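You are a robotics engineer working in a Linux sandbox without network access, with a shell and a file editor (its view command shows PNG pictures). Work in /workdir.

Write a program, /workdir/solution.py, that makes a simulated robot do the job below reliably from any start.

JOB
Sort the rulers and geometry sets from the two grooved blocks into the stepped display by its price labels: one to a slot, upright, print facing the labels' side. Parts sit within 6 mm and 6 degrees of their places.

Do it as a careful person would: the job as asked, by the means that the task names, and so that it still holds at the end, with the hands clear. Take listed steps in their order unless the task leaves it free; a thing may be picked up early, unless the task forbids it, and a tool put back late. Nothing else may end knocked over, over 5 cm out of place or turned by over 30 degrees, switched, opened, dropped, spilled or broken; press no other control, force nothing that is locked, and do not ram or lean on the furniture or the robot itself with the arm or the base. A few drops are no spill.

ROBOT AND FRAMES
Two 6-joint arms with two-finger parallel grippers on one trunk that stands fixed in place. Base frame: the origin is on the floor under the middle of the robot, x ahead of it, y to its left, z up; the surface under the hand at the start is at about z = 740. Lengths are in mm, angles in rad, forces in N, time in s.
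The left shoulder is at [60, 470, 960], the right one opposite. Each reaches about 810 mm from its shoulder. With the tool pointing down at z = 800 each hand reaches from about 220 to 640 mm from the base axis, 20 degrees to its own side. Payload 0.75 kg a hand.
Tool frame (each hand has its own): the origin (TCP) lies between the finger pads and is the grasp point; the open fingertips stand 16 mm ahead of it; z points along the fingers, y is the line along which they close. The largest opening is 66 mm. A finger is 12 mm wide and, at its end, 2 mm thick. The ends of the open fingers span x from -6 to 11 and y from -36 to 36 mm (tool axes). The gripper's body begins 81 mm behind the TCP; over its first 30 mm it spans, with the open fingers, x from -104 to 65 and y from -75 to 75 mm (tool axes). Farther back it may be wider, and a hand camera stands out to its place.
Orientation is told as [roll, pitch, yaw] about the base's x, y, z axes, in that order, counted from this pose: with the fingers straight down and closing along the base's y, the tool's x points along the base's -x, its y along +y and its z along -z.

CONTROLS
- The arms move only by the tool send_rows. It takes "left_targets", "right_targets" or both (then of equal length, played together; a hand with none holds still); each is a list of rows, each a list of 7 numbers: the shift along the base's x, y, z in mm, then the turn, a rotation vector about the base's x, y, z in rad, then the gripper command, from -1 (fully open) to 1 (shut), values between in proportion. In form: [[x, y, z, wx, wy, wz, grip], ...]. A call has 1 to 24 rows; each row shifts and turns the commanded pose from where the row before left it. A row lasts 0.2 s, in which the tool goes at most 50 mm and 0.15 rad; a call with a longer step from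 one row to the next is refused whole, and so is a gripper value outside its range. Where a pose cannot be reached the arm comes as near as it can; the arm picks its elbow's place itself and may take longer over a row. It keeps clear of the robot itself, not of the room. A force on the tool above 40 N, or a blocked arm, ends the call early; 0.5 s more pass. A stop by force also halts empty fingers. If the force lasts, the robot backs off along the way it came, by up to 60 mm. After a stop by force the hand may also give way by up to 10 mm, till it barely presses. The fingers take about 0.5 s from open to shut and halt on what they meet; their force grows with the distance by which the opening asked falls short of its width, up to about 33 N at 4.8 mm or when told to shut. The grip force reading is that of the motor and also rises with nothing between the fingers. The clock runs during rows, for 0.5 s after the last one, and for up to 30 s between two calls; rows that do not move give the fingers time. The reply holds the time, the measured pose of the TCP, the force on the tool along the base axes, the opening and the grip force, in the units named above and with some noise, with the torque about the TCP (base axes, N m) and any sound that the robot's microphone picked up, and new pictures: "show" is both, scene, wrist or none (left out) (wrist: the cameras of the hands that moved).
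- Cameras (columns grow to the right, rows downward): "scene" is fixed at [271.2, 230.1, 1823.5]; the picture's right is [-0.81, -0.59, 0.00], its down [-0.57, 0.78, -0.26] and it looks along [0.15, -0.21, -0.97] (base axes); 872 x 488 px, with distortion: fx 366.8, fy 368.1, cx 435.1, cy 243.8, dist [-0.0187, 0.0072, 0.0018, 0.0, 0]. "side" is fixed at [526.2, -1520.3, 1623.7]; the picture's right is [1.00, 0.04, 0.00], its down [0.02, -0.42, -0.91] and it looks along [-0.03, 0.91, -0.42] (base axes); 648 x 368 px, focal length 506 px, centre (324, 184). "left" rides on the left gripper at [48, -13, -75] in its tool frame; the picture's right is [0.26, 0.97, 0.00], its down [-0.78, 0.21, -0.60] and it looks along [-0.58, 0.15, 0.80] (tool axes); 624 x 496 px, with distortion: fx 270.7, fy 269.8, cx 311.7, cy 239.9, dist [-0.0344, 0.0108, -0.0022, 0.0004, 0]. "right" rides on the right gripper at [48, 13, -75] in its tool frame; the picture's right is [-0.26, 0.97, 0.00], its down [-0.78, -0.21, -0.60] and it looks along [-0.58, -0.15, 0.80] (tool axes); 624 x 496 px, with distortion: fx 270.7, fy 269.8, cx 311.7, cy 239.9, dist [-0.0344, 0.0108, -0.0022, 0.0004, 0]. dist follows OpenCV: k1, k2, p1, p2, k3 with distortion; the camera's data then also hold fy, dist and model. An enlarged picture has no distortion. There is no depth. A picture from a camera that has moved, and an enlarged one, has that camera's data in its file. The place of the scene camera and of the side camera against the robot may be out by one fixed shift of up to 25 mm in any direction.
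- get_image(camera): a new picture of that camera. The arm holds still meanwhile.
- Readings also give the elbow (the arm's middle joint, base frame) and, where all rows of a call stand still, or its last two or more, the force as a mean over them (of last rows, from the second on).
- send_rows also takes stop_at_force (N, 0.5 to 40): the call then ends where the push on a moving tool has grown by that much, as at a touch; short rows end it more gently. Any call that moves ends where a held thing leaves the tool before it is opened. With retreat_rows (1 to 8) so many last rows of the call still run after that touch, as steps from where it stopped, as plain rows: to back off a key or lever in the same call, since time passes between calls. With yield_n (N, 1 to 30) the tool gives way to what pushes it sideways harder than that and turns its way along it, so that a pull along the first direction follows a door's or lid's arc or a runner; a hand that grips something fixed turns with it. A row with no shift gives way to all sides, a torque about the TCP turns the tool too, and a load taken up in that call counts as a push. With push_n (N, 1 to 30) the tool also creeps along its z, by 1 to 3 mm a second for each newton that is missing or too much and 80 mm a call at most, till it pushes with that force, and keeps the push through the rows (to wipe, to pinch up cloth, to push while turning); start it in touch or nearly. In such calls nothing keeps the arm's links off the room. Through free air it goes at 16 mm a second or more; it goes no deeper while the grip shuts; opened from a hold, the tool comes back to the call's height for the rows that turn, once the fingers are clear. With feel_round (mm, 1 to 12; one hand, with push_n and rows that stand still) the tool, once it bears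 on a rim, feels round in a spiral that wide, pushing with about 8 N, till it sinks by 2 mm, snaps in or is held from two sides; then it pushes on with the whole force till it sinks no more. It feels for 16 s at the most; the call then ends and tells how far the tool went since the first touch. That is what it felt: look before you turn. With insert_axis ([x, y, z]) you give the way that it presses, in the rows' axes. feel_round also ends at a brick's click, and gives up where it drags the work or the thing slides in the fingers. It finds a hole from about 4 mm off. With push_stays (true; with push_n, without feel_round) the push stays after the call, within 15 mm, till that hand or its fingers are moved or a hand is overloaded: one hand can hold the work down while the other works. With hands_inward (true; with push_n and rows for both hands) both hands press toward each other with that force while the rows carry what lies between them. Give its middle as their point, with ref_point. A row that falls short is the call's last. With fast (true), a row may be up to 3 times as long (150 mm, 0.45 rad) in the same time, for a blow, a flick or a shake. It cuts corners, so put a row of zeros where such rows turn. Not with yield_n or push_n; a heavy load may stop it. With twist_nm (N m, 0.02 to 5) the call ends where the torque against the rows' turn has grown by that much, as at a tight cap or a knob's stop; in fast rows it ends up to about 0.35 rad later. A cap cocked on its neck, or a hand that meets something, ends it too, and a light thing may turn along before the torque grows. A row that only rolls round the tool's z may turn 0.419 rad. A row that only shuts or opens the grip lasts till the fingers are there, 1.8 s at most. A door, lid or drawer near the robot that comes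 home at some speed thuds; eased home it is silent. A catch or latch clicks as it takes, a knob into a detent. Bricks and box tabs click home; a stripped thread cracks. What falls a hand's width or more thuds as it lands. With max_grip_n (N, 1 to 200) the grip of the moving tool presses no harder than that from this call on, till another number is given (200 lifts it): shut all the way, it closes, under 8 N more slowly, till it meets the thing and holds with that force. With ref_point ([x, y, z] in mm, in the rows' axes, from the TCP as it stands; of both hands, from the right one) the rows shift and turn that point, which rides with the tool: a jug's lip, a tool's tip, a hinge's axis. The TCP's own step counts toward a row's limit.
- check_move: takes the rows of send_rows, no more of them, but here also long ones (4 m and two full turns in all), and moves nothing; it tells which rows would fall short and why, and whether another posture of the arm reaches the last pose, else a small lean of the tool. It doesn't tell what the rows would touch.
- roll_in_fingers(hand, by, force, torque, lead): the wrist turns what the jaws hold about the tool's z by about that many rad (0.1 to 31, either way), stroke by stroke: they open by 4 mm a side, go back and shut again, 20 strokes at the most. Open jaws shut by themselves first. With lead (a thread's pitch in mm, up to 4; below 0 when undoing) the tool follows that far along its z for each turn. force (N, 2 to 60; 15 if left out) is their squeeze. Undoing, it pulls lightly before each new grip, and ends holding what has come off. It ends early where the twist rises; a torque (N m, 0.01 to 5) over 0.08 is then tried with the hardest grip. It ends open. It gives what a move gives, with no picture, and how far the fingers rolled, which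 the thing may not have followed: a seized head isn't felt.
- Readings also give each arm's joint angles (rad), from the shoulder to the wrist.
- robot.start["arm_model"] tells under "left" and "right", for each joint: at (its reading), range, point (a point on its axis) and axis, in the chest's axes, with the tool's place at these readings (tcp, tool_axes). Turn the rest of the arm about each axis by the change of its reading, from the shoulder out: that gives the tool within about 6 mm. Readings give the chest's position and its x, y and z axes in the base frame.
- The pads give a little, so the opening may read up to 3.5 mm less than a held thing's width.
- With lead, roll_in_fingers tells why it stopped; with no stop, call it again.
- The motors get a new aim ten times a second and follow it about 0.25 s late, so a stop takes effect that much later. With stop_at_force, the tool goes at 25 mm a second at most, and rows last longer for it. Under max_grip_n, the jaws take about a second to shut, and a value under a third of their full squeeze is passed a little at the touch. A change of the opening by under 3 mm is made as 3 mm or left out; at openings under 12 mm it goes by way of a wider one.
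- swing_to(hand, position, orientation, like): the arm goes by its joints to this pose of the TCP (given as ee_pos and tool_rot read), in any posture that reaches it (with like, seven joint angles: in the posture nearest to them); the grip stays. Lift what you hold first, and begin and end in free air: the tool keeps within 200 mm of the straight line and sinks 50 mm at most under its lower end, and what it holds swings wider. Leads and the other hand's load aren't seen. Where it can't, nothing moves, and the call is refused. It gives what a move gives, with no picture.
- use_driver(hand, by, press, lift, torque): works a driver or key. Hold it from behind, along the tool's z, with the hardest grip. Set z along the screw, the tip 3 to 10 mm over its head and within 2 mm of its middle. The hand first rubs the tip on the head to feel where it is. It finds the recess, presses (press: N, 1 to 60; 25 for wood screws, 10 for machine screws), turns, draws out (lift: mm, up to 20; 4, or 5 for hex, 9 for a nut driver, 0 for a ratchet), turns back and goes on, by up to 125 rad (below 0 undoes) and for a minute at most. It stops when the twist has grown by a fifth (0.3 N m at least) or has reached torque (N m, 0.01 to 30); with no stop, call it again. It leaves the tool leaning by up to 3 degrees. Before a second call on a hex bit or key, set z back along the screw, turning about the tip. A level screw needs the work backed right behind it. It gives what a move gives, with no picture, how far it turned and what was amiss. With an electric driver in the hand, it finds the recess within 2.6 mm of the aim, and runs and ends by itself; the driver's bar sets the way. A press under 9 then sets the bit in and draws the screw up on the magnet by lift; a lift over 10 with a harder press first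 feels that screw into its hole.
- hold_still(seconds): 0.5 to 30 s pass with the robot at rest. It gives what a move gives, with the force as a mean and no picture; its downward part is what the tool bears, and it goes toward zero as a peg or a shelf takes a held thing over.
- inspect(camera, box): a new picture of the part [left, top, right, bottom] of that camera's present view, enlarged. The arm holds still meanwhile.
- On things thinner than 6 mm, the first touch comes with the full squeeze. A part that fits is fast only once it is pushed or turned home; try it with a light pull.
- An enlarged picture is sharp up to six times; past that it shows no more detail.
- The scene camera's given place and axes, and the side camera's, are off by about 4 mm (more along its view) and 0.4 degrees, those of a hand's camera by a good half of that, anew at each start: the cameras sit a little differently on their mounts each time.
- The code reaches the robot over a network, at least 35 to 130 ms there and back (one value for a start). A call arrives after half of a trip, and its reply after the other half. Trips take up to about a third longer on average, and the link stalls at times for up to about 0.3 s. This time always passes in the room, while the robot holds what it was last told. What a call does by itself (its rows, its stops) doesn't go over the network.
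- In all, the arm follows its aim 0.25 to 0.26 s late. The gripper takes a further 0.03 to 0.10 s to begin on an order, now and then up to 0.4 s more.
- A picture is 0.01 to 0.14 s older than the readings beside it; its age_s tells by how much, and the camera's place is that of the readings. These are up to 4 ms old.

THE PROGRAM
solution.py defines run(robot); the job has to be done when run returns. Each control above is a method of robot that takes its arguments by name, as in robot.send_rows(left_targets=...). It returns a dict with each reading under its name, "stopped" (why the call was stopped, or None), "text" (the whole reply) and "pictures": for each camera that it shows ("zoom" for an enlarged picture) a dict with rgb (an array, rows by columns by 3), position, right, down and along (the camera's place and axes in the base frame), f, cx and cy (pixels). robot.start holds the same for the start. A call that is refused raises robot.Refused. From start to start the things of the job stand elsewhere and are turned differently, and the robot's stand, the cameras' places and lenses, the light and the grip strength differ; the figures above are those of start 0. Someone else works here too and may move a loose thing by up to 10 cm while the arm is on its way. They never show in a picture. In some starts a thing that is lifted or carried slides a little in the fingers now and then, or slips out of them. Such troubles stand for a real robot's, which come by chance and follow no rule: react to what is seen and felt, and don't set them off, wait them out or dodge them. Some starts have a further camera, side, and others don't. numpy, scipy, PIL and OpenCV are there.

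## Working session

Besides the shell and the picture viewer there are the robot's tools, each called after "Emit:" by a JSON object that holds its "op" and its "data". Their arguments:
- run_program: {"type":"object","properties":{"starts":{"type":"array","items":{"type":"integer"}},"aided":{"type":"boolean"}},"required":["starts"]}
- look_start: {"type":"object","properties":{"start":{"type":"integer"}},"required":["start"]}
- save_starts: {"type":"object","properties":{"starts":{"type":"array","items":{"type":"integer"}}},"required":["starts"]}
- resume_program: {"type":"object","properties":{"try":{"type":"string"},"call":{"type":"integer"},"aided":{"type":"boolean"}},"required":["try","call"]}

Start 0 reads:
time_s: 0.0
left_ee_pos: [375.5, 184.2, 996.3]
left_tool_rot: [0.009, 0.008, -0.002]
left_force: [0.3, -0.2, 0.0]
left_wrist_torque: [-0.06, 0.0, -0.04]
left_opening: 66.0
left_gripper_force: 0.0
left_joint angles: [0.737, 0.248, 0.0, 1.459, 0.0, 1.45, 0.735]
left_elbow: [157.1, 382.1, 1235.9]
right_ee_pos: [336.6, -107.8, 995.8]
right_tool_rot: [-0.009, 0.007, 0.002]
right_force: [-0.4, 1.6, 0.3]
right_wrist_torque: [0.01, -0.04, 0.01]
right_opening: 66.0
right_gripper_force: 0.1
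right_joint angles: [0.918, 0.351, 0.0, 1.304, 0.002, 1.497, 0.915]
right_elbow: [157.0, -342.9, 1220.9]
chest position: [-0.1, 0.0, 960.1]
chest axes: [[1.0, 0.0, 0.0], [0.0, 1.0, 0.0], [0.0, 0.0, 1.0]]
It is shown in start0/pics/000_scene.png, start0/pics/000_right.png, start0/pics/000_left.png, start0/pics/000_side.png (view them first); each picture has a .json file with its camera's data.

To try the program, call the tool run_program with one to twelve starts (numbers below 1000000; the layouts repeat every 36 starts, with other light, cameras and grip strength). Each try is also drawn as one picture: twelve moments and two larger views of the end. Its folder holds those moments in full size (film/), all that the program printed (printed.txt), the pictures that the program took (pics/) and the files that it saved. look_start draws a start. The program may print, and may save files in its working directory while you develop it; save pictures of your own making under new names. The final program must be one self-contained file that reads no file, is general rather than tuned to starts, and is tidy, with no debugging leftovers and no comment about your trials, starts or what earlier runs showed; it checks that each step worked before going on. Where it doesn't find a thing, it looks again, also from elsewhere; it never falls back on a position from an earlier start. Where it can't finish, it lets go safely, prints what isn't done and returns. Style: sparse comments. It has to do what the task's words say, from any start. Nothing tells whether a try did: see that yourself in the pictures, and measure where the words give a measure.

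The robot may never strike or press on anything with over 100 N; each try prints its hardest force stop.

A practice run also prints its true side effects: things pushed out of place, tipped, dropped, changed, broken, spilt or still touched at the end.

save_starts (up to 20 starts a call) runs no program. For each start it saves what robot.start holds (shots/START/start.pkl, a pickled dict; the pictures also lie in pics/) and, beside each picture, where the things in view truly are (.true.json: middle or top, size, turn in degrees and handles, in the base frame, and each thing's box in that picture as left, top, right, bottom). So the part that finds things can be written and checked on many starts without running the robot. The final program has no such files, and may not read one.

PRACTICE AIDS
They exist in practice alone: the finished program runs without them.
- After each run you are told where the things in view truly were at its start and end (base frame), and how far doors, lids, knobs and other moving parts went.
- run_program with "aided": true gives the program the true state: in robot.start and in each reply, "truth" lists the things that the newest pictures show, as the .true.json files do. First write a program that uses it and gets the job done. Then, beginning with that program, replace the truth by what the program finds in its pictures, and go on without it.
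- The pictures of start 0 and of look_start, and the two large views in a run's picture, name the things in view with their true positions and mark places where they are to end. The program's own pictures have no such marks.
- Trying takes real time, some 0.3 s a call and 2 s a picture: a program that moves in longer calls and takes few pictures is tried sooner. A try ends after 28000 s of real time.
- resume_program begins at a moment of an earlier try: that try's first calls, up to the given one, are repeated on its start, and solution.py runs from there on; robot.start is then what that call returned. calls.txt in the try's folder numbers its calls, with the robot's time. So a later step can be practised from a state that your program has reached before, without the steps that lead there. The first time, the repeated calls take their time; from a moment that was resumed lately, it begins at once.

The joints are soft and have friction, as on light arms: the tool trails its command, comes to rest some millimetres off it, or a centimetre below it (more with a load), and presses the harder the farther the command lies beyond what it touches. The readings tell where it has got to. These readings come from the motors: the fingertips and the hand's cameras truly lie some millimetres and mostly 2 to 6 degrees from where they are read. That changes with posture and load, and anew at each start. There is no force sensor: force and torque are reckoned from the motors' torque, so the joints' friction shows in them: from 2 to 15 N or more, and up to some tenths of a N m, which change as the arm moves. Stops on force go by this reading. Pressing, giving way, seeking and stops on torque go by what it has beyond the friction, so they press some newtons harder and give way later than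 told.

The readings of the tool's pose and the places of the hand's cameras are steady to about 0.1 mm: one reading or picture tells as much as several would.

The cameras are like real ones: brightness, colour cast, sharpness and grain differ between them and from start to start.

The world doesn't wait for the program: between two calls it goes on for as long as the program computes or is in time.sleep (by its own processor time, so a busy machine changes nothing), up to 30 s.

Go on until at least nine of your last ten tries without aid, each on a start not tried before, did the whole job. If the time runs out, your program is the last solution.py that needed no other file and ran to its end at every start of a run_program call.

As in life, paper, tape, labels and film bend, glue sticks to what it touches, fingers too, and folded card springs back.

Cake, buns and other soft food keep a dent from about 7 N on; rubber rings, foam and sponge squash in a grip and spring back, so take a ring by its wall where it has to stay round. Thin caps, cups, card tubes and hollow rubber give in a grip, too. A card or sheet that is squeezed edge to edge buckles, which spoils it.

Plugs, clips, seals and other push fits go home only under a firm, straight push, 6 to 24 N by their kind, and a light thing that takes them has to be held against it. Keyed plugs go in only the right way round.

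```bash
cd /workdir; ls -laR . | head -50; cat start0/pics/*.json; nproc; free -g; python3 -V
```

```text
.:
total 16
drwxr-xr-x  4 agent agent 4096 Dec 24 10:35 .
drwxr-xr-x 22 root  root  4096 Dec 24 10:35 ..
drwxr-xr-x  2 agent agent 4096 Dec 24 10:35 pics
drwxr-xr-x  3 agent agent 4096 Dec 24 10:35 start0

./pics:
total 8
drwxr-xr-x 2 agent agent 4096 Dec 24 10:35 .
drwxr-xr-x 4 agent agent 4096 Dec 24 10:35 ..

./start0:
total 12
drwxr-xr-x 3 agent agent 4096 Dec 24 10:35 .
drwxr-xr-x 4 agent agent 4096 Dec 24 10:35 ..
drwxr-xr-x 2 agent agent 4096 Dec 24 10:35 pics

./start0/pics:
total 1604
drwxr-xr-x 2 agent agent   4096 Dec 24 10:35 .
drwxr-xr-x 3 agent agent   4096 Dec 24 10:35 ..
-rw-r--r-- 1 agent agent    274 Jan  1  1970 000_left.json
-rw-r--r-- 1 agent agent 347603 Jan  1  1970 000_left.png
-rw-r--r-- 1 agent agent    274 Jan  1  1970 000_right.json
-rw-r--r-- 1 agent agent 455393 Jan  1  1970 000_right.png
-rw-r--r-- 1 agent agent    270 Jan  1  1970 000_scene.json
-rw-r--r-- 1 agent agent 483100 Jan  1  1970 000_scene.png
-rw-r--r-- 1 agent agent    196 Jan  1  1970 000_side.json
-rw-r--r-- 1 agent agent 325890 Jan  1  1970 000_side.png
{"position": [328.2, 170.9, 1071.5], "right": [-0.2545, 0.967, 0.0121], "down": [0.7818, 0.1984, 0.5911], "along": [0.5692, 0.1599, -0.8065], "f": 270.7, "cx": 311.7, "cy": 239.9, "fy": 269.8, "dist": [-0.0344, 0.0108, -0.0022, 0.0004, 0], "model": "radial", "age_s": 0.037}{"position": [289.9, -94.9, 1072.1], "right": [0.2544, 0.967, -0.0105], "down": [0.7809, -0.199, 0.592], "along": [0.5704, -0.1588, -0.8058], "f": 270.7, "cx": 311.7, "cy": 239.9, "fy": 269.8, "dist": [-0.0344, 0.0108, -0.0022, 0.0004, 0], "model": "radial", "age_s": 0.042}{"position": [271.2, 230.1, 1823.5], "right": [-0.805, -0.5932, 0.0], "down": [-0.5735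, 0.7782, -0.256], "along": [0.1519, -0.2061, -0.9667], "f": 366.8, "cx": 435.1, "cy": 243.8, "fy": 368.1, "dist": [-0.0187, 0.0072, 0.0018, 0.0, 0], "model": "radial", "age_s": 0.108}{"position": [526.2, -1520.3, 1623.7], "right": [0.9993, 0.0362, 0.0], "down": [0.0151, -0.4177, -0.9085], "along": [-0.0328, 0.9079, -0.418], "f": 505.5, "cx": 324.0, "cy": 184.0, "age_s": 0.091}2
               total        used        free      shared  buff/cache   available
Mem:               3           0           3           0           0           3
Swap:              0           0           0
Python 3.13.15
```

View /workdir/start0/pics/000_scene.png

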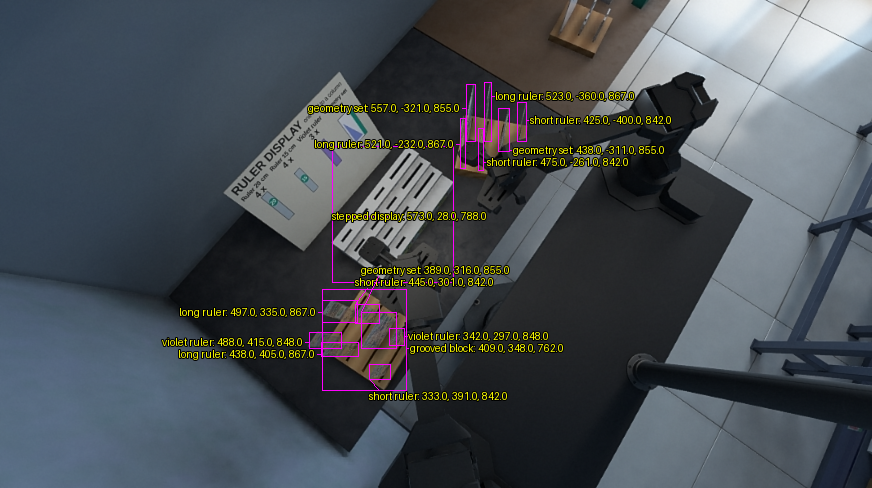

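View /workdir/start0/pics/000_right.png

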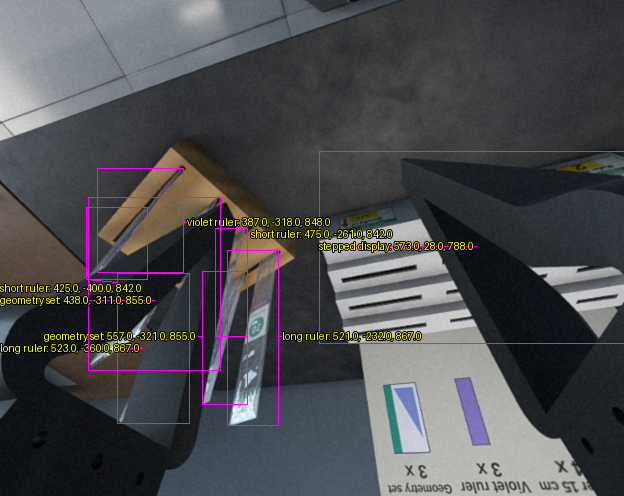

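View /workdir/start0/pics/000_left.png

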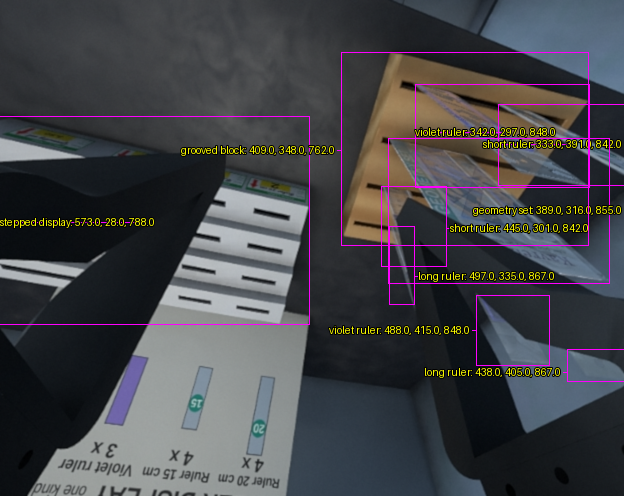

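View /workdir/start0/pics/000_side.png

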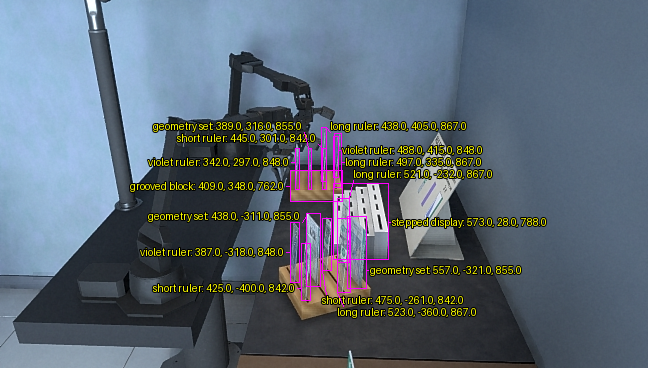

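Emit:
{"op": "save_starts", "data": {"starts": [0,1,2,3,4,5,6,7,8,9,10,11,12,13,14,15,16,17]}}

```text
shots/0: start.pkl, pics/000_scene.true.json, pics/000_right.true.json, pics/000_left.true.json, pics/000_side.true.json
shots/1: start.pkl, pics/000_scene.true.json, pics/000_right.true.json, pics/000_left.true.json, pics/000_side.true.json
shots/2: start.pkl, pics/000_scene.true.json, pics/000_right.true.json, pics/000_left.true.json, pics/000_side.true.json
shots/3: start.pkl, pics/000_scene.true.json, pics/000_right.true.json, pics/000_left.true.json, pics/000_side.true.json
shots/4: start.pkl, pics/000_scene.true.json, pics/000_right.true.json, pics/000_left.true.json, pics/000_side.true.json
shots/5: start.pkl, pics/000_scene.true.json, pics/000_right.true.json, pics/000_left.true.json, pics/000_side.true.json
shots/6: start.pkl, pics/000_scene.true.json, pics/000_right.true.json, pics/000_left.true.json, pics/000_side.true.json
shots/7: start.pkl, pics/000_scene.true.json, pics/000_right.true.json, pics/000_left.true.json, pics/000_side.true.json
shots/8: start.pkl, pics/000_scene.true.json, pics/000_right.true.json, pics/000_left.true.json, pics/000_side.true.json
shots/9: start.pkl, pics/000_scene.true.json, pics/000_right.true.json, pics/000_left.true.json, pics/000_side.true.json
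shots/10: start.pkl, pics/000_scene.true.json, pics/000_right.true.json, pics/000_left.true.json, pics/000_side.true.json
shots/11: start.pkl, pics/000_scene.true.json, pics/000_right.true.json, pics/000_left.true.json, pics/000_side.true.json
shots/12: start.pkl, pics/000_scene.true.json, pics/000_right.true.json, pics/000_left.true.json, pics/000_side.true.json
shots/13: start.pkl, pics/000_scene.true.json, pics/000_right.true.json, pics/000_left.true.json, pics/000_side.true.json
shots/14: start.pkl, pics/000_scene.true.json, pics/000_right.true.json, pics/000_left.true.json, pics/000_side.true.json
shots/15: start.pkl, pics/000_scene.true.json, pics/000_right.true.json, pics/000_left.true.json, pics/000_side.true.json
shots/16: start.pkl, pics/000_scene.true.json, pics/000_right.true.json, pics/000_left.true.json, pics/000_side.true.json
shots/17: start.pkl, pics/000_scene.true.json, pics/000_right.true.json, pics/000_left.true.json, pics/000_side.true.json
```

Emit:
{"op": "save_starts", "data": {"starts": [18,19,20,21,22,23,24,25]}}

```text
shots/18: start.pkl, pics/000_scene.true.json, pics/000_right.true.json, pics/000_left.true.json, pics/000_side.true.json
shots/19: start.pkl, pics/000_scene.true.json, pics/000_right.true.json, pics/000_left.true.json, pics/000_side.true.json
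shots/20: start.pkl, pics/000_scene.true.json, pics/000_right.true.json, pics/000_left.true.json, pics/000_side.true.json
shots/21: start.pkl, pics/000_scene.true.json, pics/000_right.true.json, pics/000_left.true.json, pics/000_side.true.json
shots/22: start.pkl, pics/000_scene.true.json, pics/000_right.true.json, pics/000_left.true.json, pics/000_side.true.json
shots/23: start.pkl, pics/000_scene.true.json, pics/000_right.true.json, pics/000_left.true.json, pics/000_side.true.json
shots/24: start.pkl, pics/000_scene.true.json, pics/000_right.true.json, pics/000_left.true.json, pics/000_side.true.json
shots/25: start.pkl, pics/000_scene.true.json, pics/000_right.true.json, pics/000_left.true.json, pics/000_side.true.json
```

```bash
cd /workdir; ls shots/0 shots/0/pics; for c in scene right left side; do echo $c; cat shots/0/pics/000_$c.true.json; echo; done; python3 -c "
import pickle
s=pickle.load(open('shots/0/start.pkl','rb'))
for k,v in s.items():
    if k=='pictures':
        for c,p in v.items(): print(c,{a:(b if a!='rgb' else b.shape) for a,b in p.items()})
    else: print(k,repr(v))
"; pip list 2>/dev/null
```

```text
shots/0:
pics
start.pkl

shots/0/pics:
000_left.json
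000_left.png
000_left.true.json
000_right.json
000_right.png
000_right.true.json
000_scene.json
000_scene.png
000_scene.true.json
000_side.json
000_side.png
000_side.true.json
scene
{"time_s": 0.0, "things": [{"name": "stepped display", "centre": [573.0, 28.0, 788.0], "size": [360.0, 168.0, 97.0], "yaw": -88.0, "tilt": 0, "foot_top_z": [740.0, 837.0], "box": [332, 146, 453, 282]}, {"name": "long ruler", "centre": [521.0, -232.0, 867.0], "size": [38.0, 236.0, 3.0], "yaw": -65.0, "tilt": 85, "foot_top_z": [749.0, 984.0], "box": [460, 118, 465, 168]}, {"name": "short ruler", "centre": [475.0, -261.0, 842.0], "size": [36.0, 186.0, 3.0], "yaw": -65.0, "tilt": 85, "foot_top_z": [749.0, 935.0], "box": [478, 128, 483, 170]}, {"name": "long ruler", "centre": [523.0, -360.0, 867.0], "size": [38.0, 236.0, 3.0], "yaw": -65.0, "tilt": 85, "foot_top_z": [749.0, 984.0], "box": [484, 82, 491, 141]}, {"name": "short ruler", "centre": [425.0, -400.0, 842.0], "size": [36.0, 186.0, 3.0], "yaw": 115.0, "tilt": 95, "foot_top_z": [749.0, 935.0], "box": [517, 102, 526, 141]}, {"name": "violet ruler", "centre": [387.0, -318.0, 848.0], "size": [40.0, 198.0, 3.0], "yaw": -65.0, "tilt": 85, "foot_top_z": [749.0, 947.0]}, {"name": "geometry set", "centre": [557.0, -321.0, 855.0], "size": [94.0, 212.0, 4.0], "yaw": -65.0, "tilt": 88, "foot_top_z": [749.0, 961.0], "box": [466, 84, 475, 141]}, {"name": "long ruler", "centre": [497.0, 335.0, 867.0], "size": [38.0, 236.0, 3.0], "yaw": -85.0, "tilt": 85, "foot_top_z": [749.0, 984.0], "box": [322, 300, 357, 322]}, {"name": "short ruler", "centre": [445.0, 301.0, 842.0], "size": [36.0, 186.0, 3.0], "yaw": -85.0, "tilt": 85, "foot_top_z": [749.0, 935.0], "box": [355, 304, 379, 323]}, {"name": "violet ruler", "centre": [488.0, 415.0, 848.0], "size": [40.0, 198.0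, 3.0], "yaw": -85.0, "tilt": 85, "foot_top_z": [749.0, 947.0], "box": [309, 332, 341, 348]}, {"name": "geometry set", "centre": [438.0, -311.0, 855.0], "size": [94.0, 212.0, 4.0], "yaw": 115.0, "tilt": 92, "foot_top_z": [749.0, 961.0], "box": [498, 108, 509, 151]}, {"name": "long ruler", "centre": [438.0, 405.0, 867.0], "size": [38.0, 236.0, 3.0], "yaw": 95.0, "tilt": 95, "foot_top_z": [749.0, 984.0], "box": [321, 342, 358, 356]}, {"name": "short ruler", "centre": [333.0, 391.0, 842.0], "size": [36.0, 186.0, 3.0], "yaw": -85.0, "tilt": 85, "foot_top_z": [749.0, 935.0], "box": [369, 364, 390, 379]}, {"name": "violet ruler", "centre": [342.0, 297.0, 848.0], "size": [40.0, 198.0, 3.0], "yaw": 95.0, "tilt": 95, "foot_top_z": [749.0, 947.0], "box": [389, 328, 404, 345]}, {"name": "geometry set", "centre": [389.0, 316.0, 855.0], "size": [94.0, 212.0, 4.0], "yaw": -85.0, "tilt": 88, "foot_top_z": [749.0, 961.0], "box": [361, 312, 396, 348]}, {"name": "grooved block", "centre": [409.0, 348.0, 762.0], "size": [190.0, 200.0, 45.0], "yaw": -85.0, "tilt": 0, "foot_top_z": [740.0, 785.0], "box": [322, 289, 406, 390]}]}
right
{"time_s": 0.0, "things": [{"name": "stepped display", "centre": [573.0, 28.0, 788.0], "size": [360.0, 168.0, 97.0], "yaw": -88.0, "tilt": 0, "foot_top_z": [740.0, 837.0], "box": [319, 151, 642, 343]}, {"name": "long ruler", "centre": [521.0, -232.0, 867.0], "size": [38.0, 236.0, 3.0], "yaw": -65.0, "tilt": 85, "foot_top_z": [749.0, 984.0], "box": [227, 250, 278, 425]}, {"name": "short ruler", "centre": [475.0, -261.0, 842.0], "size": [36.0, 186.0, 3.0], "yaw": -65.0, "tilt": 85, "foot_top_z": [749.0, 935.0], "box": [215, 228, 247, 336]}, {"name": "long ruler", "centre": [523.0, -360.0, 867.0], "size": [38.0, 236.0, 3.0], "yaw": -65.0, "tilt": 85, "foot_top_z":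 [749.0, 984.0], "box": [117, 273, 189, 423]}, {"name": "short ruler", "centre": [425.0, -400.0, 842.0], "size": [36.0, 186.0, 3.0], "yaw": 115.0, "tilt": 95, "foot_top_z": [749.0, 935.0], "box": [86, 207, 147, 279]}, {"name": "violet ruler", "centre": [387.0, -318.0, 848.0], "size": [40.0, 198.0, 3.0], "yaw": -65.0, "tilt": 85, "foot_top_z": [749.0, 947.0], "box": [97, 168, 183, 272]}, {"name": "geometry set", "centre": [557.0, -321.0, 855.0], "size": [94.0, 212.0, 4.0], "yaw": -65.0, "tilt": 88, "foot_top_z": [749.0, 961.0], "box": [202, 271, 247, 404]}, {"name": "long ruler", "centre": [497.0, 335.0, 867.0], "size": [38.0, 236.0, 3.0], "yaw": -85.0, "tilt": 85, "foot_top_z": [749.0, 984.0]}, {"name": "short ruler", "centre": [445.0, 301.0, 842.0], "size": [36.0, 186.0, 3.0], "yaw": -85.0, "tilt": 85, "foot_top_z": [749.0, 935.0]}, {"name": "violet ruler", "centre": [488.0, 415.0, 848.0], "size": [40.0, 198.0, 3.0], "yaw": -85.0, "tilt": 85, "foot_top_z": [749.0, 947.0]}, {"name": "geometry set", "centre": [438.0, -311.0, 855.0], "size": [94.0, 212.0, 4.0], "yaw": 115.0, "tilt": 92, "foot_top_z": [749.0, 961.0], "box": [88, 197, 220, 370]}, {"name": "long ruler", "centre": [438.0, 405.0, 867.0], "size": [38.0, 236.0, 3.0], "yaw": 95.0, "tilt": 95, "foot_top_z": [749.0, 984.0]}, {"name": "short ruler", "centre": [333.0, 391.0, 842.0], "size": [36.0, 186.0, 3.0], "yaw": -85.0, "tilt": 85, "foot_top_z": [749.0, 935.0]}, {"name": "violet ruler", "centre": [342.0, 297.0, 848.0], "size": [40.0, 198.0, 3.0], "yaw": 95.0, "tilt": 95, "foot_top_z": [749.0, 947.0]}, {"name": "geometry set", "centre": [389.0, 316.0, 855.0], "size": [94.0, 212.0, 4.0], "yaw": -85.0, "tilt": 88, "foot_top_z": [749.0, 961.0]}, {"name": "grooved block", "centre": [409.0, 348.0, 762.0], "size": [190.0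, 200.0, 45.0], "yaw": -85.0, "tilt": 0, "foot_top_z": [740.0, 785.0]}]}
left
{"time_s": 0.0, "things": [{"name": "stepped display", "centre": [573.0, 28.0, 788.0], "size": [360.0, 168.0, 97.0], "yaw": -88.0, "tilt": 0, "foot_top_z": [740.0, 837.0], "box": [-18, 116, 309, 324]}, {"name": "long ruler", "centre": [521.0, -232.0, 867.0], "size": [38.0, 236.0, 3.0], "yaw": -65.0, "tilt": 85, "foot_top_z": [749.0, 984.0]}, {"name": "short ruler", "centre": [475.0, -261.0, 842.0], "size": [36.0, 186.0, 3.0], "yaw": -65.0, "tilt": 85, "foot_top_z": [749.0, 935.0]}, {"name": "long ruler", "centre": [523.0, -360.0, 867.0], "size": [38.0, 236.0, 3.0], "yaw": -65.0, "tilt": 85, "foot_top_z": [749.0, 984.0]}, {"name": "short ruler", "centre": [425.0, -400.0, 842.0], "size": [36.0, 186.0, 3.0], "yaw": 115.0, "tilt": 95, "foot_top_z": [749.0, 935.0]}, {"name": "violet ruler", "centre": [387.0, -318.0, 848.0], "size": [40.0, 198.0, 3.0], "yaw": -65.0, "tilt": 85, "foot_top_z": [749.0, 947.0]}, {"name": "geometry set", "centre": [557.0, -321.0, 855.0], "size": [94.0, 212.0, 4.0], "yaw": -65.0, "tilt": 88, "foot_top_z": [749.0, 961.0]}, {"name": "long ruler", "centre": [497.0, 335.0, 867.0], "size": [38.0, 236.0, 3.0], "yaw": -85.0, "tilt": 85, "foot_top_z": [749.0, 984.0], "box": [389, 226, 414, 304]}, {"name": "short ruler", "centre": [445.0, 301.0, 842.0], "size": [36.0, 186.0, 3.0], "yaw": -85.0, "tilt": 85, "foot_top_z": [749.0, 935.0], "box": [381, 186, 446, 266]}, {"name": "violet ruler", "centre": [488.0, 415.0, 848.0], "size": [40.0, 198.0, 3.0], "yaw": -85.0, "tilt": 85, "foot_top_z": [749.0, 947.0], "box": [476, 295, 549, 365]}, {"name": "geometry set", "centre": [438.0, -311.0, 855.0], "size": [94.0, 212.0, 4.0], "yaw": 115.0, "tilt": 92, "foot_top_z": [749.0, 961.0]}, {"name":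 "long ruler", "centre": [438.0, 405.0, 867.0], "size": [38.0, 236.0, 3.0], "yaw": 95.0, "tilt": 95, "foot_top_z": [749.0, 984.0], "box": [567, 349, 626, 381]}, {"name": "short ruler", "centre": [333.0, 391.0, 842.0], "size": [36.0, 186.0, 3.0], "yaw": -85.0, "tilt": 85, "foot_top_z": [749.0, 935.0], "box": [498, 104, 642, 185]}, {"name": "violet ruler", "centre": [342.0, 297.0, 848.0], "size": [40.0, 198.0, 3.0], "yaw": 95.0, "tilt": 95, "foot_top_z": [749.0, 947.0], "box": [415, 84, 589, 187]}, {"name": "geometry set", "centre": [389.0, 316.0, 855.0], "size": [94.0, 212.0, 4.0], "yaw": -85.0, "tilt": 88, "foot_top_z": [749.0, 961.0], "box": [388, 138, 609, 283]}, {"name": "grooved block", "centre": [409.0, 348.0, 762.0], "size": [190.0, 200.0, 45.0], "yaw": -85.0, "tilt": 0, "foot_top_z": [740.0, 785.0], "box": [341, 52, 588, 245]}]}
side
{"time_s": 0.0, "things": [{"name": "stepped display", "centre": [573.0, 28.0, 788.0], "size": [360.0, 168.0, 97.0], "yaw": -88.0, "tilt": 0, "foot_top_z": [740.0, 837.0], "box": [333, 183, 388, 259]}, {"name": "long ruler", "centre": [521.0, -232.0, 867.0], "size": [38.0, 236.0, 3.0], "yaw": -65.0, "tilt": 85, "foot_top_z": [749.0, 984.0], "box": [337, 198, 349, 262]}, {"name": "short ruler", "centre": [475.0, -261.0, 842.0], "size": [36.0, 186.0, 3.0], "yaw": -65.0, "tilt": 85, "foot_top_z": [749.0, 935.0], "box": [322, 218, 331, 270]}, {"name": "long ruler", "centre": [523.0, -360.0, 867.0], "size": [38.0, 236.0, 3.0], "yaw": -65.0, "tilt": 85, "foot_top_z": [749.0, 984.0], "box": [337, 218, 350, 292]}, {"name": "short ruler", "centre": [425.0, -400.0, 842.0], "size": [36.0, 186.0, 3.0], "yaw": 115.0, "tilt": 95, "foot_top_z": [749.0, 935.0], "box": [301, 243, 310, 300]}, {"name": "violet ruler", "centre": [387.0, -318.0, 848.0], "size":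 [40.0, 198.0, 3.0], "yaw": -65.0, "tilt": 85, "foot_top_z": [749.0, 947.0], "box": [290, 222, 299, 282]}, {"name": "geometry set", "centre": [557.0, -321.0, 855.0], "size": [94.0, 212.0, 4.0], "yaw": -65.0, "tilt": 88, "foot_top_z": [749.0, 961.0], "box": [347, 216, 366, 288]}, {"name": "long ruler", "centre": [497.0, 335.0, 867.0], "size": [38.0, 236.0, 3.0], "yaw": -85.0, "tilt": 85, "foot_top_z": [749.0, 984.0], "box": [334, 133, 341, 187]}, {"name": "short ruler", "centre": [445.0, 301.0, 842.0], "size": [36.0, 186.0, 3.0], "yaw": -85.0, "tilt": 85, "foot_top_z": [749.0, 935.0], "box": [322, 148, 326, 189]}, {"name": "violet ruler", "centre": [488.0, 415.0, 848.0], "size": [40.0, 198.0, 3.0], "yaw": -85.0, "tilt": 85, "foot_top_z": [749.0, 947.0], "box": [333, 136, 338, 177]}, {"name": "geometry set", "centre": [438.0, -311.0, 855.0], "size": [94.0, 212.0, 4.0], "yaw": 115.0, "tilt": 92, "foot_top_z": [749.0, 961.0], "box": [306, 213, 320, 286]}, {"name": "long ruler", "centre": [438.0, 405.0, 867.0], "size": [38.0, 236.0, 3.0], "yaw": 95.0, "tilt": 95, "foot_top_z": [749.0, 984.0], "box": [321, 127, 326, 181]}, {"name": "short ruler", "centre": [333.0, 391.0, 842.0], "size": [36.0, 186.0, 3.0], "yaw": -85.0, "tilt": 85, "foot_top_z": [749.0, 935.0]}, {"name": "violet ruler", "centre": [342.0, 297.0, 848.0], "size": [40.0, 198.0, 3.0], "yaw": 95.0, "tilt": 95, "foot_top_z": [749.0, 947.0], "box": [295, 148, 299, 189]}, {"name": "geometry set", "centre": [389.0, 316.0, 855.0], "size": [94.0, 212.0, 4.0], "yaw": -85.0, "tilt": 88, "foot_top_z": [749.0, 961.0], "box": [308, 148, 311, 189]}, {"name": "grooved block", "centre": [409.0, 348.0, 762.0], "size": [190.0, 200.0, 45.0], "yaw": -85.0, "tilt": 0, "foot_top_z": [740.0, 785.0], "box": [290, 170, 342, 201]}]}
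stopped None
text 'time_s: 0.0\nleft_ee_pos: [375.5, 184.2, 996.3]\nleft_tool_rot: [0.009, 0.008, -0.002]\nleft_force: [0.3, -0.2, 0.0]\nleft_wrist_torque: [-0.06, 0.0, -0.04]\nleft_opening: 66.0\nleft_gripper_force: 0.0\nleft_joint angles: [0.737, 0.248, 0.0, 1.459, 0.0, 1.45, 0.735]\nleft_elbow: [157.1, 382.1, 1235.9]\nright_ee_pos: [336.6, -107.8, 995.8]\nright_tool_rot: [-0.009, 0.007, 0.002]\nright_force: [-0.4, 1.6, 0.3]\nright_wrist_torque: [0.01, -0.04, 0.01]\nright_opening: 66.0\nright_gripper_force: 0.1\nright_joint angles: [0.918, 0.351, 0.0, 1.304, 0.002, 1.497, 0.915]\nright_elbow: [157.0, -342.9, 1220.9]\nchest position: [-0.1, 0.0, 960.1]\nchest axes: [[1.0, 0.0, 0.0], [0.0, 1.0, 0.0], [0.0, 0.0, 1.0]]'
time_s 0.0
left_ee_pos [375.5, 184.2, 996.3]
left_tool_rot [0.009, 0.008, -0.002]
left_force [0.3, -0.2, 0.0]
left_wrist_torque [-0.06, 0.0, -0.04]
left_opening 66.0
left_gripper_force 0.0
left_joint angles [0.737, 0.248, 0.0, 1.459, 0.0, 1.45, 0.735]
left_elbow [157.1, 382.1, 1235.9]
right_ee_pos [336.6, -107.8, 995.8]
right_tool_rot [-0.009, 0.007, 0.002]
right_force [-0.4, 1.6, 0.3]
right_wrist_torque [0.01, -0.04, 0.01]
right_opening 66.0
right_gripper_force 0.1
right_joint angles [0.918, 0.351, 0.0, 1.304, 0.002, 1.497, 0.915]
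right_elbow [157.0, -342.9, 1220.9]
chest position [-0.1, 0.0, 960.1]
chest axes [[1.0, 0.0, 0.0], [0.0, 1.0, 0.0], [0.0, 0.0, 1.0]]
scene {'position': array([ 271.2,  230.1, 1823.5]), 'right': array([-0.805 , -0.5932,  0.    ]), 'down': array([-0.5735,  0.7782, -0.256 ]), 'along': array([ 0.1519, -0.2061, -0.9667]), 'f': 366.8, 'cx': 435.1, 'cy': 243.8, 'fy': 368.1, 'dist': array([-0.0187,  0.0072,  0.0018,  0.    ,  0.    ]), 'model': 'radial', 'age_s': 0.108, 'rgb': (488, 872, 3)}
right {'position': array([ 289.9,  -94.9, 1072.1]), 'right': array([ 0.2544,  0.967 , -0.0105]), 'down': array([ 0.7809, -0.199 ,  0.592 ]), 'along': array([ 0.5704, -0.1588, -0.8058]), 'f': 270.7, 'cx': 311.7, 'cy': 239.9, 'fy': 269.8, 'dist': array([-0.0344,  0.0108, -0.0022,  0.0004,  0.    ]), 'model': 'radial', 'age_s': 0.042, 'rgb': (496, 624, 3)}
left {'position': array([ 328.2,  170.9, 1071.5]), 'right': array([-0.2545,  0.967 ,  0.0121]), 'down': array([0.7818, 0.1984, 0.5911]), 'along': array([ 0.5692,  0.1599, -0.8065]), 'f': 270.7, 'cx': 311.7, 'cy': 239.9, 'fy': 269.8, 'dist': array([-0.0344,  0.0108, -0.0022,  0.0004,  0.    ]), 'model': 'radial', 'age_s': 0.037, 'rgb': (496, 624, 3)}
side {'position': array([  526.2, -1520.3,  1623.7]), 'right': array([0.9993, 0.0362, 0.    ]), 'down': array([ 0.0151, -0.4177, -0.9085]), 'along': array([-0.0328,  0.9079, -0.418 ]), 'f': 505.5, 'cx': 324.0, 'cy': 184.0, 'age_s': 0.091, 'rgb': (368, 648, 3)}
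arm_model {'left': {'at': [0.73635, 0.24714, 0.0, 1.4584, -0.00052, 1.4495, 0.73443], 'range': [[-3.05433, 3.05433], [-1.81514, 1.22173], [0.0, 0.0], [0.03491, 3.10669], [-3.05433, 3.05433], [-1.8326, 2.19911], [-3.05433, 3.05433]], 'point': [[60.0, 470.0, -48.0], [60.0, 470.0, 0.0], [60.0, 470.0, 0.0], [157.2, 381.9, 276.3], [304.0, 248.8, 249.4], [377.4, 182.3, 236.0], [376.4, 183.3, 131.3]], 'axis': [[0.0, 0.0, -1.0], [0.6716, 0.741, 0.0], [0.0, 0.0, 0.0], [0.6716, 0.741, 0.0], [-0.7342, 0.6655, 0.1344], [0.6716, 0.7409, 0.0005], [0.0097, -0.0095, 0.9999]], 'slides': [False, False, False, False, False, False, False], 'tcp': [375.6, 184.2, 36.3], 'tool_axes': [[-1.0, 0.001, 0.0089], [0.0011, 1.0, 0.0095], [-0.0089, 0.0095, -0.9999]]}, 'right': {'at': [0.91822, 0.35168, 0.0, 1.30463, 0.00105, 1.49714, 0.91508], 'range': [[-3.05433, 3.05433], [-1.81514, 1.22173], [0.0, 0.0], [0.03491, 3.10669], [-3.05433, 3.05433], [-1.8326, 2.19911], [-3.05433, 3.05433]], 'point': [[60.0, -470.0, -48.1], [60.0, -470.0, 0.0], [60.0, -470.0, 0.0], [156.7, -343.5, 261.1], [277.7, -185.2, 244.1], [338.2, -106.0, 235.5], [337.4, -106.9, 130.8]], 'axis': [[0.0, 0.0, 1.0], [-0.7945, 0.6073, 0.0], [0.0, 0.0, 0.0], [-0.7945, 0.6073, 0.0], [0.605, 0.7916, -0.0853], [-0.7945, 0.6073, 0.001], [-0.0079, -0.0088, -0.9999]], 'slides': [False, False, False, False, False, False, False], 'tcp': [336.7, -107.8, 35.8], 'tool_axes': [[-1.0, -0.0022, 0.0072], [-0.0023, 1.0, -0.0088], [-0.0071, -0.0088, -0.9999]]}}
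```

```bash
cd /workdir; python3 -c "
import json,pickle
import numpy as np
for s in range(26):
    t=json.load(open(f'shots/{s}/pics/000_scene.true.json'))['things']
    st=pickle.load(open(f'shots/{s}/start.pkl','rb'))
    print('start',s,st['left_ee_pos'],st['right_ee_pos'],st['pictures']['scene']['position'],st['pictures']['scene']['along'],round(st['pictures']['scene']['f']), st['pictures']['scene']['rgb'].shape, round(st['pictures']['left']['f']), st['pictures']['left']['rgb'].shape)
    for x in t:
        if x['name'] in('stepped display','grooved block') or x['name'] not in ('long ruler','short ruler','violet ruler','geometry set'): print('   ',x['name'],x['centre'],x['size'],x['yaw'],x['foot_top_z'])
    from collections import Counter
    print('   ',Counter(x['name'] for x in t))
"; python3 -c "
import cv2,scipy,numpy,PIL; print(cv2.__version__,scipy.__version__,numpy.__version__,PIL.__version__)
try:
    import matplotlib; print('mpl')
except Exception as e: print(e)
"; which gcc g++
```

```text
start 0 [375.5, 184.2, 996.3] [336.6, -107.8, 995.8] [ 271.2  230.1 1823.5] [ 0.1519 -0.2061 -0.9667] 367 (488, 872, 3) 271 (496, 624, 3)
    stepped display [573.0, 28.0, 788.0] [360.0, 168.0, 97.0] -88.0 [740.0, 837.0]
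    grooved block [409.0, 348.0, 762.0] [190.0, 200.0, 45.0] -85.0 [740.0, 785.0]
    Counter({'long ruler': 4, 'short ruler': 4, 'violet ruler': 3, 'geometry set': 3, 'stepped display': 1, 'grooved block': 1})
start 1 [376.3, 183.1, 996.4] [336.7, -109.7, 995.5] [ 225.2  429.5 2160.5] [ 0.2266 -0.255  -0.94  ] 538 (488, 872, 3) 271 (496, 624, 3)
    stepped display [564.0, 52.0, 788.0] [360.0, 168.0, 97.0] 91.0 [740.0, 837.0]
    grooved block [554.0, -297.0, 762.0] [190.0, 200.0, 45.0] -99.0 [740.0, 785.0]
    Counter({'long ruler': 4, 'short ruler': 4, 'violet ruler': 3, 'geometry set': 3, 'stepped display': 1, 'grooved block': 1})
start 2 [260.3, 128.8, 1091.2] [332.6, -121.1, 996.2] [ 238.2 -141.5 1811.9] [ 0.289   0.1302 -0.9484] 456 (488, 872, 3) 271 (496, 624, 3)
    stepped display [557.0, 18.0, 788.0] [360.0, 168.0, 97.0] 68.0 [740.0, 837.0]
    grooved block [505.0, -324.0, 762.0] [190.0, 200.0, 45.0] -92.0 [740.0, 785.0]
    Counter({'long ruler': 4, 'short ruler': 4, 'violet ruler': 3, 'geometry set': 3, 'stepped display': 1, 'grooved block': 1})
start 3 [355.7, 221.5, 1076.0] [369.2, -660.1, 1012.8] [ 194.7  -62.8 1962.7] [ 0.2813  0.1481 -0.9481] 592 (488, 872, 3) 271 (496, 624, 3)
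    stepped display [574.0, 115.0, 788.0] [360.0, 168.0, 97.0] 59.0 [740.0, 837.0]
    side panel [472.0, -830.0, 809.0] [5.0, 106.0, 117.0] 8.0 [751.0, 868.0]
    Counter({'long ruler': 4, 'short ruler': 4, 'violet ruler': 3, 'geometry set': 3, 'stepped display': 1, 'side panel': 1})
start 4 [327.7, 133.0, 1039.5] [325.1, -141.0, 1061.7] [ 289.8  138.  1786.6] [ 0.2007 -0.1412 -0.9694] 404 (488, 872, 3) 271 (496, 624, 3)
    stepped display [455.0, -30.0, 788.0] [360.0, 168.0, 97.0] 166.0 [740.0, 837.0]
    grooved block [478.0, 277.0, 762.0] [190.0, 200.0, 45.0] -68.0 [740.0, 785.0]
    Counter({'long ruler': 4, 'short ruler': 4, 'violet ruler': 3, 'geometry set': 3, 'stepped display': 1, 'grooved block': 1})
start 5 [316.5, 159.3, 1098.0] [343.0, -85.8, 994.9] [ 349.5  -63.  1888.2] [ 0.0483  0.1208 -0.9915] 339 (488, 872, 3) 271 (496, 624, 3)
    stepped display [505.0, 70.0, 788.0] [360.0, 168.0, 97.0] -91.0 [740.0, 837.0]
    grooved block [457.0, -288.0, 762.0] [190.0, 200.0, 45.0] -120.0 [740.0, 785.0]
    Counter({'long ruler': 4, 'short ruler': 4, 'violet ruler': 3, 'geometry set': 3, 'stepped display': 1, 'grooved block': 1})
start 6 [297.7, 193.1, 1108.4] [336.0, -111.3, 1045.5] [ 274.   125.2 1812.2] [ 0.2489 -0.0318 -0.968 ] 624 (488, 872, 3) 271 (496, 624, 3)
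    stepped display [502.0, 71.0, 788.0] [360.0, 168.0, 97.0] 24.0 [740.0, 837.0]
    grooved block [540.0, -245.0, 762.0] [190.0, 200.0, 45.0] -69.0 [740.0, 785.0]
    Counter({'long ruler': 4, 'short ruler': 4, 'violet ruler': 3, 'geometry set': 3, 'stepped display': 1, 'grooved block': 1})
start 7 [363.3, 208.2, 1051.7] [354.1, -682.6, 1008.8] [ 405.    92.9 1940.5] [ 0.0029 -0.0592 -0.9982] 402 (488, 872, 3) 271 (496, 624, 3)
    stepped display [440.0, 56.0, 788.0] [360.0, 168.0, 97.0] -98.0 [740.0, 837.0]
    header board [490.0, -857.0, 871.0] [150.0, 3.0, 240.0] -82.0 [751.0, 991.0]
    Counter({'long ruler': 4, 'short ruler': 4, 'violet ruler': 3, 'geometry set': 3, 'stepped display': 1, 'header board': 1})
start 8 [311.9, 168.5, 1105.7] [344.5, -694.0, 984.4] [ 452.5  -58.1 1974.6] [ 0.0182  0.0656 -0.9977] 393 (488, 872, 3) 271 (496, 624, 3)
    stepped display [539.0, 59.0, 788.0] [360.0, 168.0, 97.0] -98.0 [740.0, 837.0]
    side panel [422.0, -880.0, 809.0] [5.0, 106.0, 117.0] 8.0 [751.0, 868.0]
    Counter({'long ruler': 4, 'short ruler': 4, 'violet ruler': 3, 'geometry set': 3, 'stepped display': 1, 'side panel': 1})
start 9 [347.5, 232.8, 1060.3] [356.1, -681.3, 1030.2] [ 288.8  145.1 1939.7] [ 0.1444 -0.0935 -0.9851] 462 (488, 872, 3) 271 (496, 624, 3)
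    stepped display [551.0, 65.0, 788.0] [360.0, 168.0, 97.0] -90.0 [740.0, 837.0]
    header board [490.0, -857.0, 871.0] [150.0, 3.0, 240.0] -82.0 [751.0, 991.0]
    Counter({'long ruler': 4, 'short ruler': 4, 'violet ruler': 3, 'geometry set': 3, 'stepped display': 1, 'header board': 1})
start 10 [384.8, 224.6, 996.8] [278.3, -81.4, 1080.2] [ 119.6   13.9 1843.1] [ 0.3852  0.0234 -0.9225] 639 (488, 872, 3) 271 (496, 624, 3)
    stepped display [493.0, 64.0, 788.0] [360.0, 168.0, 97.0] -97.0 [740.0, 837.0]
    grooved block [375.0, 386.0, 762.0] [190.0, 200.0, 45.0] -88.0 [740.0, 785.0]
    Counter({'long ruler': 4, 'short ruler': 4, 'violet ruler': 3, 'geometry set': 3, 'stepped display': 1, 'grooved block': 1})
start 11 [301.5, 186.3, 1087.6] [360.0, -676.7, 1037.6] [ 289.8  -71.2 1983.7] [ 0.123   0.1192 -0.9852] 474 (488, 872, 3) 271 (496, 624, 3)
    stepped display [529.0, 67.0, 788.0] [360.0, 168.0, 97.0] -104.0 [740.0, 837.0]
    header board [490.0, -857.0, 871.0] [150.0, 3.0, 240.0] -82.0 [751.0, 991.0]
    Counter({'long ruler': 4, 'short ruler': 4, 'violet ruler': 3, 'geometry set': 3, 'stepped display': 1, 'header board': 1})
start 12 [348.6, 232.0, 1081.9] [348.9, -60.2, 1019.1] [ 377.  -158.3 2170.3] [ 0.0695  0.206  -0.9761] 526 (488, 872, 3) 271 (496, 624, 3)
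    stepped display [457.0, 104.0, 788.0] [360.0, 168.0, 97.0] -171.0 [740.0, 837.0]
    grooved block [381.0, -174.0, 762.0] [190.0, 200.0, 45.0] -102.0 [740.0, 785.0]
    Counter({'long ruler': 4, 'short ruler': 4, 'violet ruler': 3, 'geometry set': 3, 'stepped display': 1, 'grooved block': 1})
start 13 [364.7, 204.9, 1019.7] [340.6, -95.5, 1039.5] [ 246.2   26.3 1864.2] [ 0.1854  0.0571 -0.981 ] 600 (488, 872, 3) 271 (496, 624, 3)
    stepped display [457.0, 52.0, 788.0] [360.0, 168.0, 97.0] 8.0 [740.0, 837.0]
    grooved block [448.0, -244.0, 762.0] [190.0, 200.0, 45.0] -116.0 [740.0, 785.0]
    Counter({'long ruler': 4, 'short ruler': 4, 'violet ruler': 3, 'geometry set': 3, 'stepped display': 1, 'grooved block': 1})
start 14 [320.7, 150.3, 1063.3] [352.4, -683.7, 981.6] [ 403.5  -62.5 1990.8] [ 0.0636  0.1075 -0.9922] 442 (488, 872, 3) 271 (496, 624, 3)
    stepped display [563.0, 65.0, 788.0] [360.0, 168.0, 97.0] -101.0 [740.0, 837.0]
    side panel [422.0, -880.0, 809.0] [5.0, 106.0, 117.0] 8.0 [751.0, 868.0]
    Counter({'long ruler': 4, 'short ruler': 4, 'violet ruler': 3, 'geometry set': 3, 'stepped display': 1, 'side panel': 1})
start 15 [271.1, 103.5, 1065.8] [340.4, -97.1, 1031.9] [ 258.3  131.7 1830.4] [ 0.212  -0.0906 -0.973 ] 513 (488, 872, 3) 271 (496, 624, 3)
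    stepped display [441.0, 10.0, 788.0] [360.0, 168.0, 97.0] -129.0 [740.0, 837.0]
    grooved block [483.0, -314.0, 762.0] [190.0, 200.0, 45.0] -90.0 [740.0, 785.0]
    Counter({'long ruler': 4, 'short ruler': 4, 'violet ruler': 3, 'geometry set': 3, 'stepped display': 1, 'grooved block': 1})
start 16 [378.2, 177.9, 995.4] [338.6, -102.7, 995.6] [ 260.6  -57.1 1861.1] [ 0.2224  0.1236 -0.9671] 518 (488, 872, 3) 271 (496, 624, 3)
    stepped display [493.0, 3.0, 788.0] [360.0, 168.0, 97.0] -162.0 [740.0, 837.0]
    grooved block [512.0, 428.0, 762.0] [190.0, 200.0, 45.0] -47.0 [740.0, 785.0]
    Counter({'long ruler': 4, 'short ruler': 4, 'violet ruler': 3, 'geometry set': 3, 'stepped display': 1, 'grooved block': 1})
start 17 [372.8, 190.0, 1031.2] [321.7, -148.8, 1061.0] [ 386.2 -104.  2155.1] [ 0.0448  0.1063 -0.9933] 614 (488, 872, 3) 271 (496, 624, 3)
    stepped display [460.0, 33.0, 788.0] [360.0, 168.0, 97.0] 173.0 [740.0, 837.0]
    grooved block [443.0, 279.0, 762.0] [190.0, 200.0, 45.0] -93.0 [740.0, 785.0]
    Counter({'long ruler': 4, 'short ruler': 4, 'violet ruler': 3, 'geometry set': 3, 'stepped display': 1, 'grooved block': 1})
start 18 [313.6, 165.8, 1083.6] [344.2, -699.0, 1067.4] [ 347.8  -44.7 1959.2] [ 0.067   0.0655 -0.9956] 461 (488, 872, 3) 271 (496, 624, 3)
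    stepped display [404.0, 27.0, 788.0] [360.0, 168.0, 97.0] 95.0 [740.0, 837.0]
    header board [440.0, -907.0, 871.0] [150.0, 3.0, 240.0] -82.0 [751.0, 991.0]
    Counter({'long ruler': 4, 'short ruler': 4, 'violet ruler': 3, 'geometry set': 3, 'stepped display': 1, 'header board': 1})
start 19 [388.5, 229.5, 1035.9] [357.0, -679.9, 1052.8] [ 363.2  121.5 1977.8] [ 0.151  -0.0533 -0.9871] 639 (488, 872, 3) 271 (496, 624, 3)
    stepped display [474.0, 71.0, 788.0] [360.0, 168.0, 97.0] -96.0 [740.0, 837.0]
    header board [490.0, -857.0, 871.0] [150.0, 3.0, 240.0] -82.0 [751.0, 991.0]
    Counter({'long ruler': 4, 'short ruler': 4, 'violet ruler': 3, 'geometry set': 3, 'stepped display': 1, 'header board': 1})
start 20 [337.6, 247.1, 1089.1] [364.9, -667.4, 1017.5] [ 400.9  147.  2014.6] [-0.0035 -0.0463 -0.9989] 406 (488, 872, 3) 271 (496, 624, 3)
    stepped display [485.0, 67.0, 788.0] [360.0, 168.0, 97.0] -87.0 [740.0, 837.0]
    header board [440.0, -857.0, 871.0] [150.0, 3.0, 240.0] -82.0 [751.0, 991.0]
    Counter({'long ruler': 4, 'short ruler': 4, 'violet ruler': 3, 'geometry set': 3, 'stepped display': 1, 'header board': 1})
start 21 [332.2, 254.7, 1095.4] [364.4, -670.1, 1051.2] [ 386.    62.9 2040.9] [ 0.0387  0.0522 -0.9979] 428 (488, 872, 3) 271 (496, 624, 3)
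    stepped display [503.0, 68.0, 788.0] [360.0, 168.0, 97.0] 77.0 [740.0, 837.0]
    header board [490.0, -856.0, 871.0] [150.0, 3.0, 240.0] -82.0 [751.0, 991.0]
    Counter({'long ruler': 4, 'short ruler': 4, 'violet ruler': 3, 'geometry set': 3, 'stepped display': 1, 'header board': 1})
start 22 [339.8, 317.5, 1126.4] [351.4, -42.6, 1019.5] [ 255.5  -68.7 1792.4] [ 0.1907  0.2167 -0.9574] 445 (488, 872, 3) 271 (496, 624, 3)
    stepped display [457.0, 159.0, 788.0] [360.0, 168.0, 97.0] -179.0 [740.0, 837.0]
    grooved block [413.0, -218.0, 762.0] [190.0, 200.0, 45.0] -60.0 [740.0, 785.0]
    Counter({'long ruler': 4, 'short ruler': 4, 'violet ruler': 3, 'geometry set': 3, 'stepped display': 1, 'grooved block': 1})
start 23 [331.4, 125.4, 995.6] [327.2, -135.9, 1048.6] [ 113.4 -357.7 2090.7] [ 0.2982  0.2798 -0.9126] 608 (488, 872, 3) 271 (496, 624, 3)
    stepped display [453.0, 22.0, 788.0] [360.0, 168.0, 97.0] -99.0 [740.0, 837.0]
    grooved block [493.0, 345.0, 762.0] [190.0, 200.0, 45.0] -84.0 [740.0, 785.0]
    Counter({'long ruler': 4, 'short ruler': 4, 'violet ruler': 3, 'geometry set': 3, 'stepped display': 1, 'grooved block': 1})
start 24 [332.7, 121.4, 996.3] [331.2, -713.1, 1043.8] [ 1.4800e+02 -4.0000e-01  1.9494e+03] [ 0.2811  0.0187 -0.9595] 639 (488, 872, 3) 271 (496, 624, 3)
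    stepped display [484.0, 27.0, 788.0] [360.0, 168.0, 97.0] -90.0 [740.0, 837.0]
    header board [490.0, -907.0, 871.0] [150.0, 3.0, 240.0] -82.0 [751.0, 991.0]
    Counter({'long ruler': 4, 'short ruler': 4, 'violet ruler': 3, 'geometry set': 3, 'stepped display': 1, 'header board': 1})
start 25 [261.1, 126.0, 1075.0] [263.3, -121.4, 1079.6] [ 303.6   71.9 1856. ] [ 0.1725 -0.0765 -0.982 ] 519 (488, 872, 3) 271 (496, 624, 3)
    stepped display [493.0, 27.0, 788.0] [360.0, 168.0, 97.0] -87.0 [740.0, 837.0]
    grooved block [484.0, 355.0, 762.0] [190.0, 200.0, 45.0] -93.0 [740.0, 785.0]
    Counter({'long ruler': 4, 'short ruler': 4, 'violet ruler': 3, 'geometry set': 3, 'stepped display': 1, 'grooved block': 1})
4.12.0 1.16.1 2.3.5 12.3.0
No module named 'matplotlib'which: no gcc in (/usr/local/sbin:/usr/local/bin:/usr/sbin:/usr/bin:/sbin:/bin)
which: no g++ in (/usr/local/sbin:/usr/local/bin:/usr/sbin:/usr/bin:/sbin:/bin)
```

```bash
cd /workdir; mkdir -p v; python3 -c "
import pickle,cv2,numpy as np
for k in range(3):
    ims=[]
    for s in range(k*6,k*6+6):
        st=pickle.load(open(f'shots/{s}/start.pkl','rb'))
        im=st['pictures']['scene']['rgb'][:,:,::-1].copy()
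        im=cv2.resize(im,(872,488))
        cv2.putText(im,str(s),(5,20),0,0.7,(0,255,255),2)
        ims.append(im)
    cv2.imwrite(f'v/scenes{k}.png',np.vstack([np.hstack(ims[i:i+2]) for i in (0,2,4)]))
"
```

```text
(no output)
```

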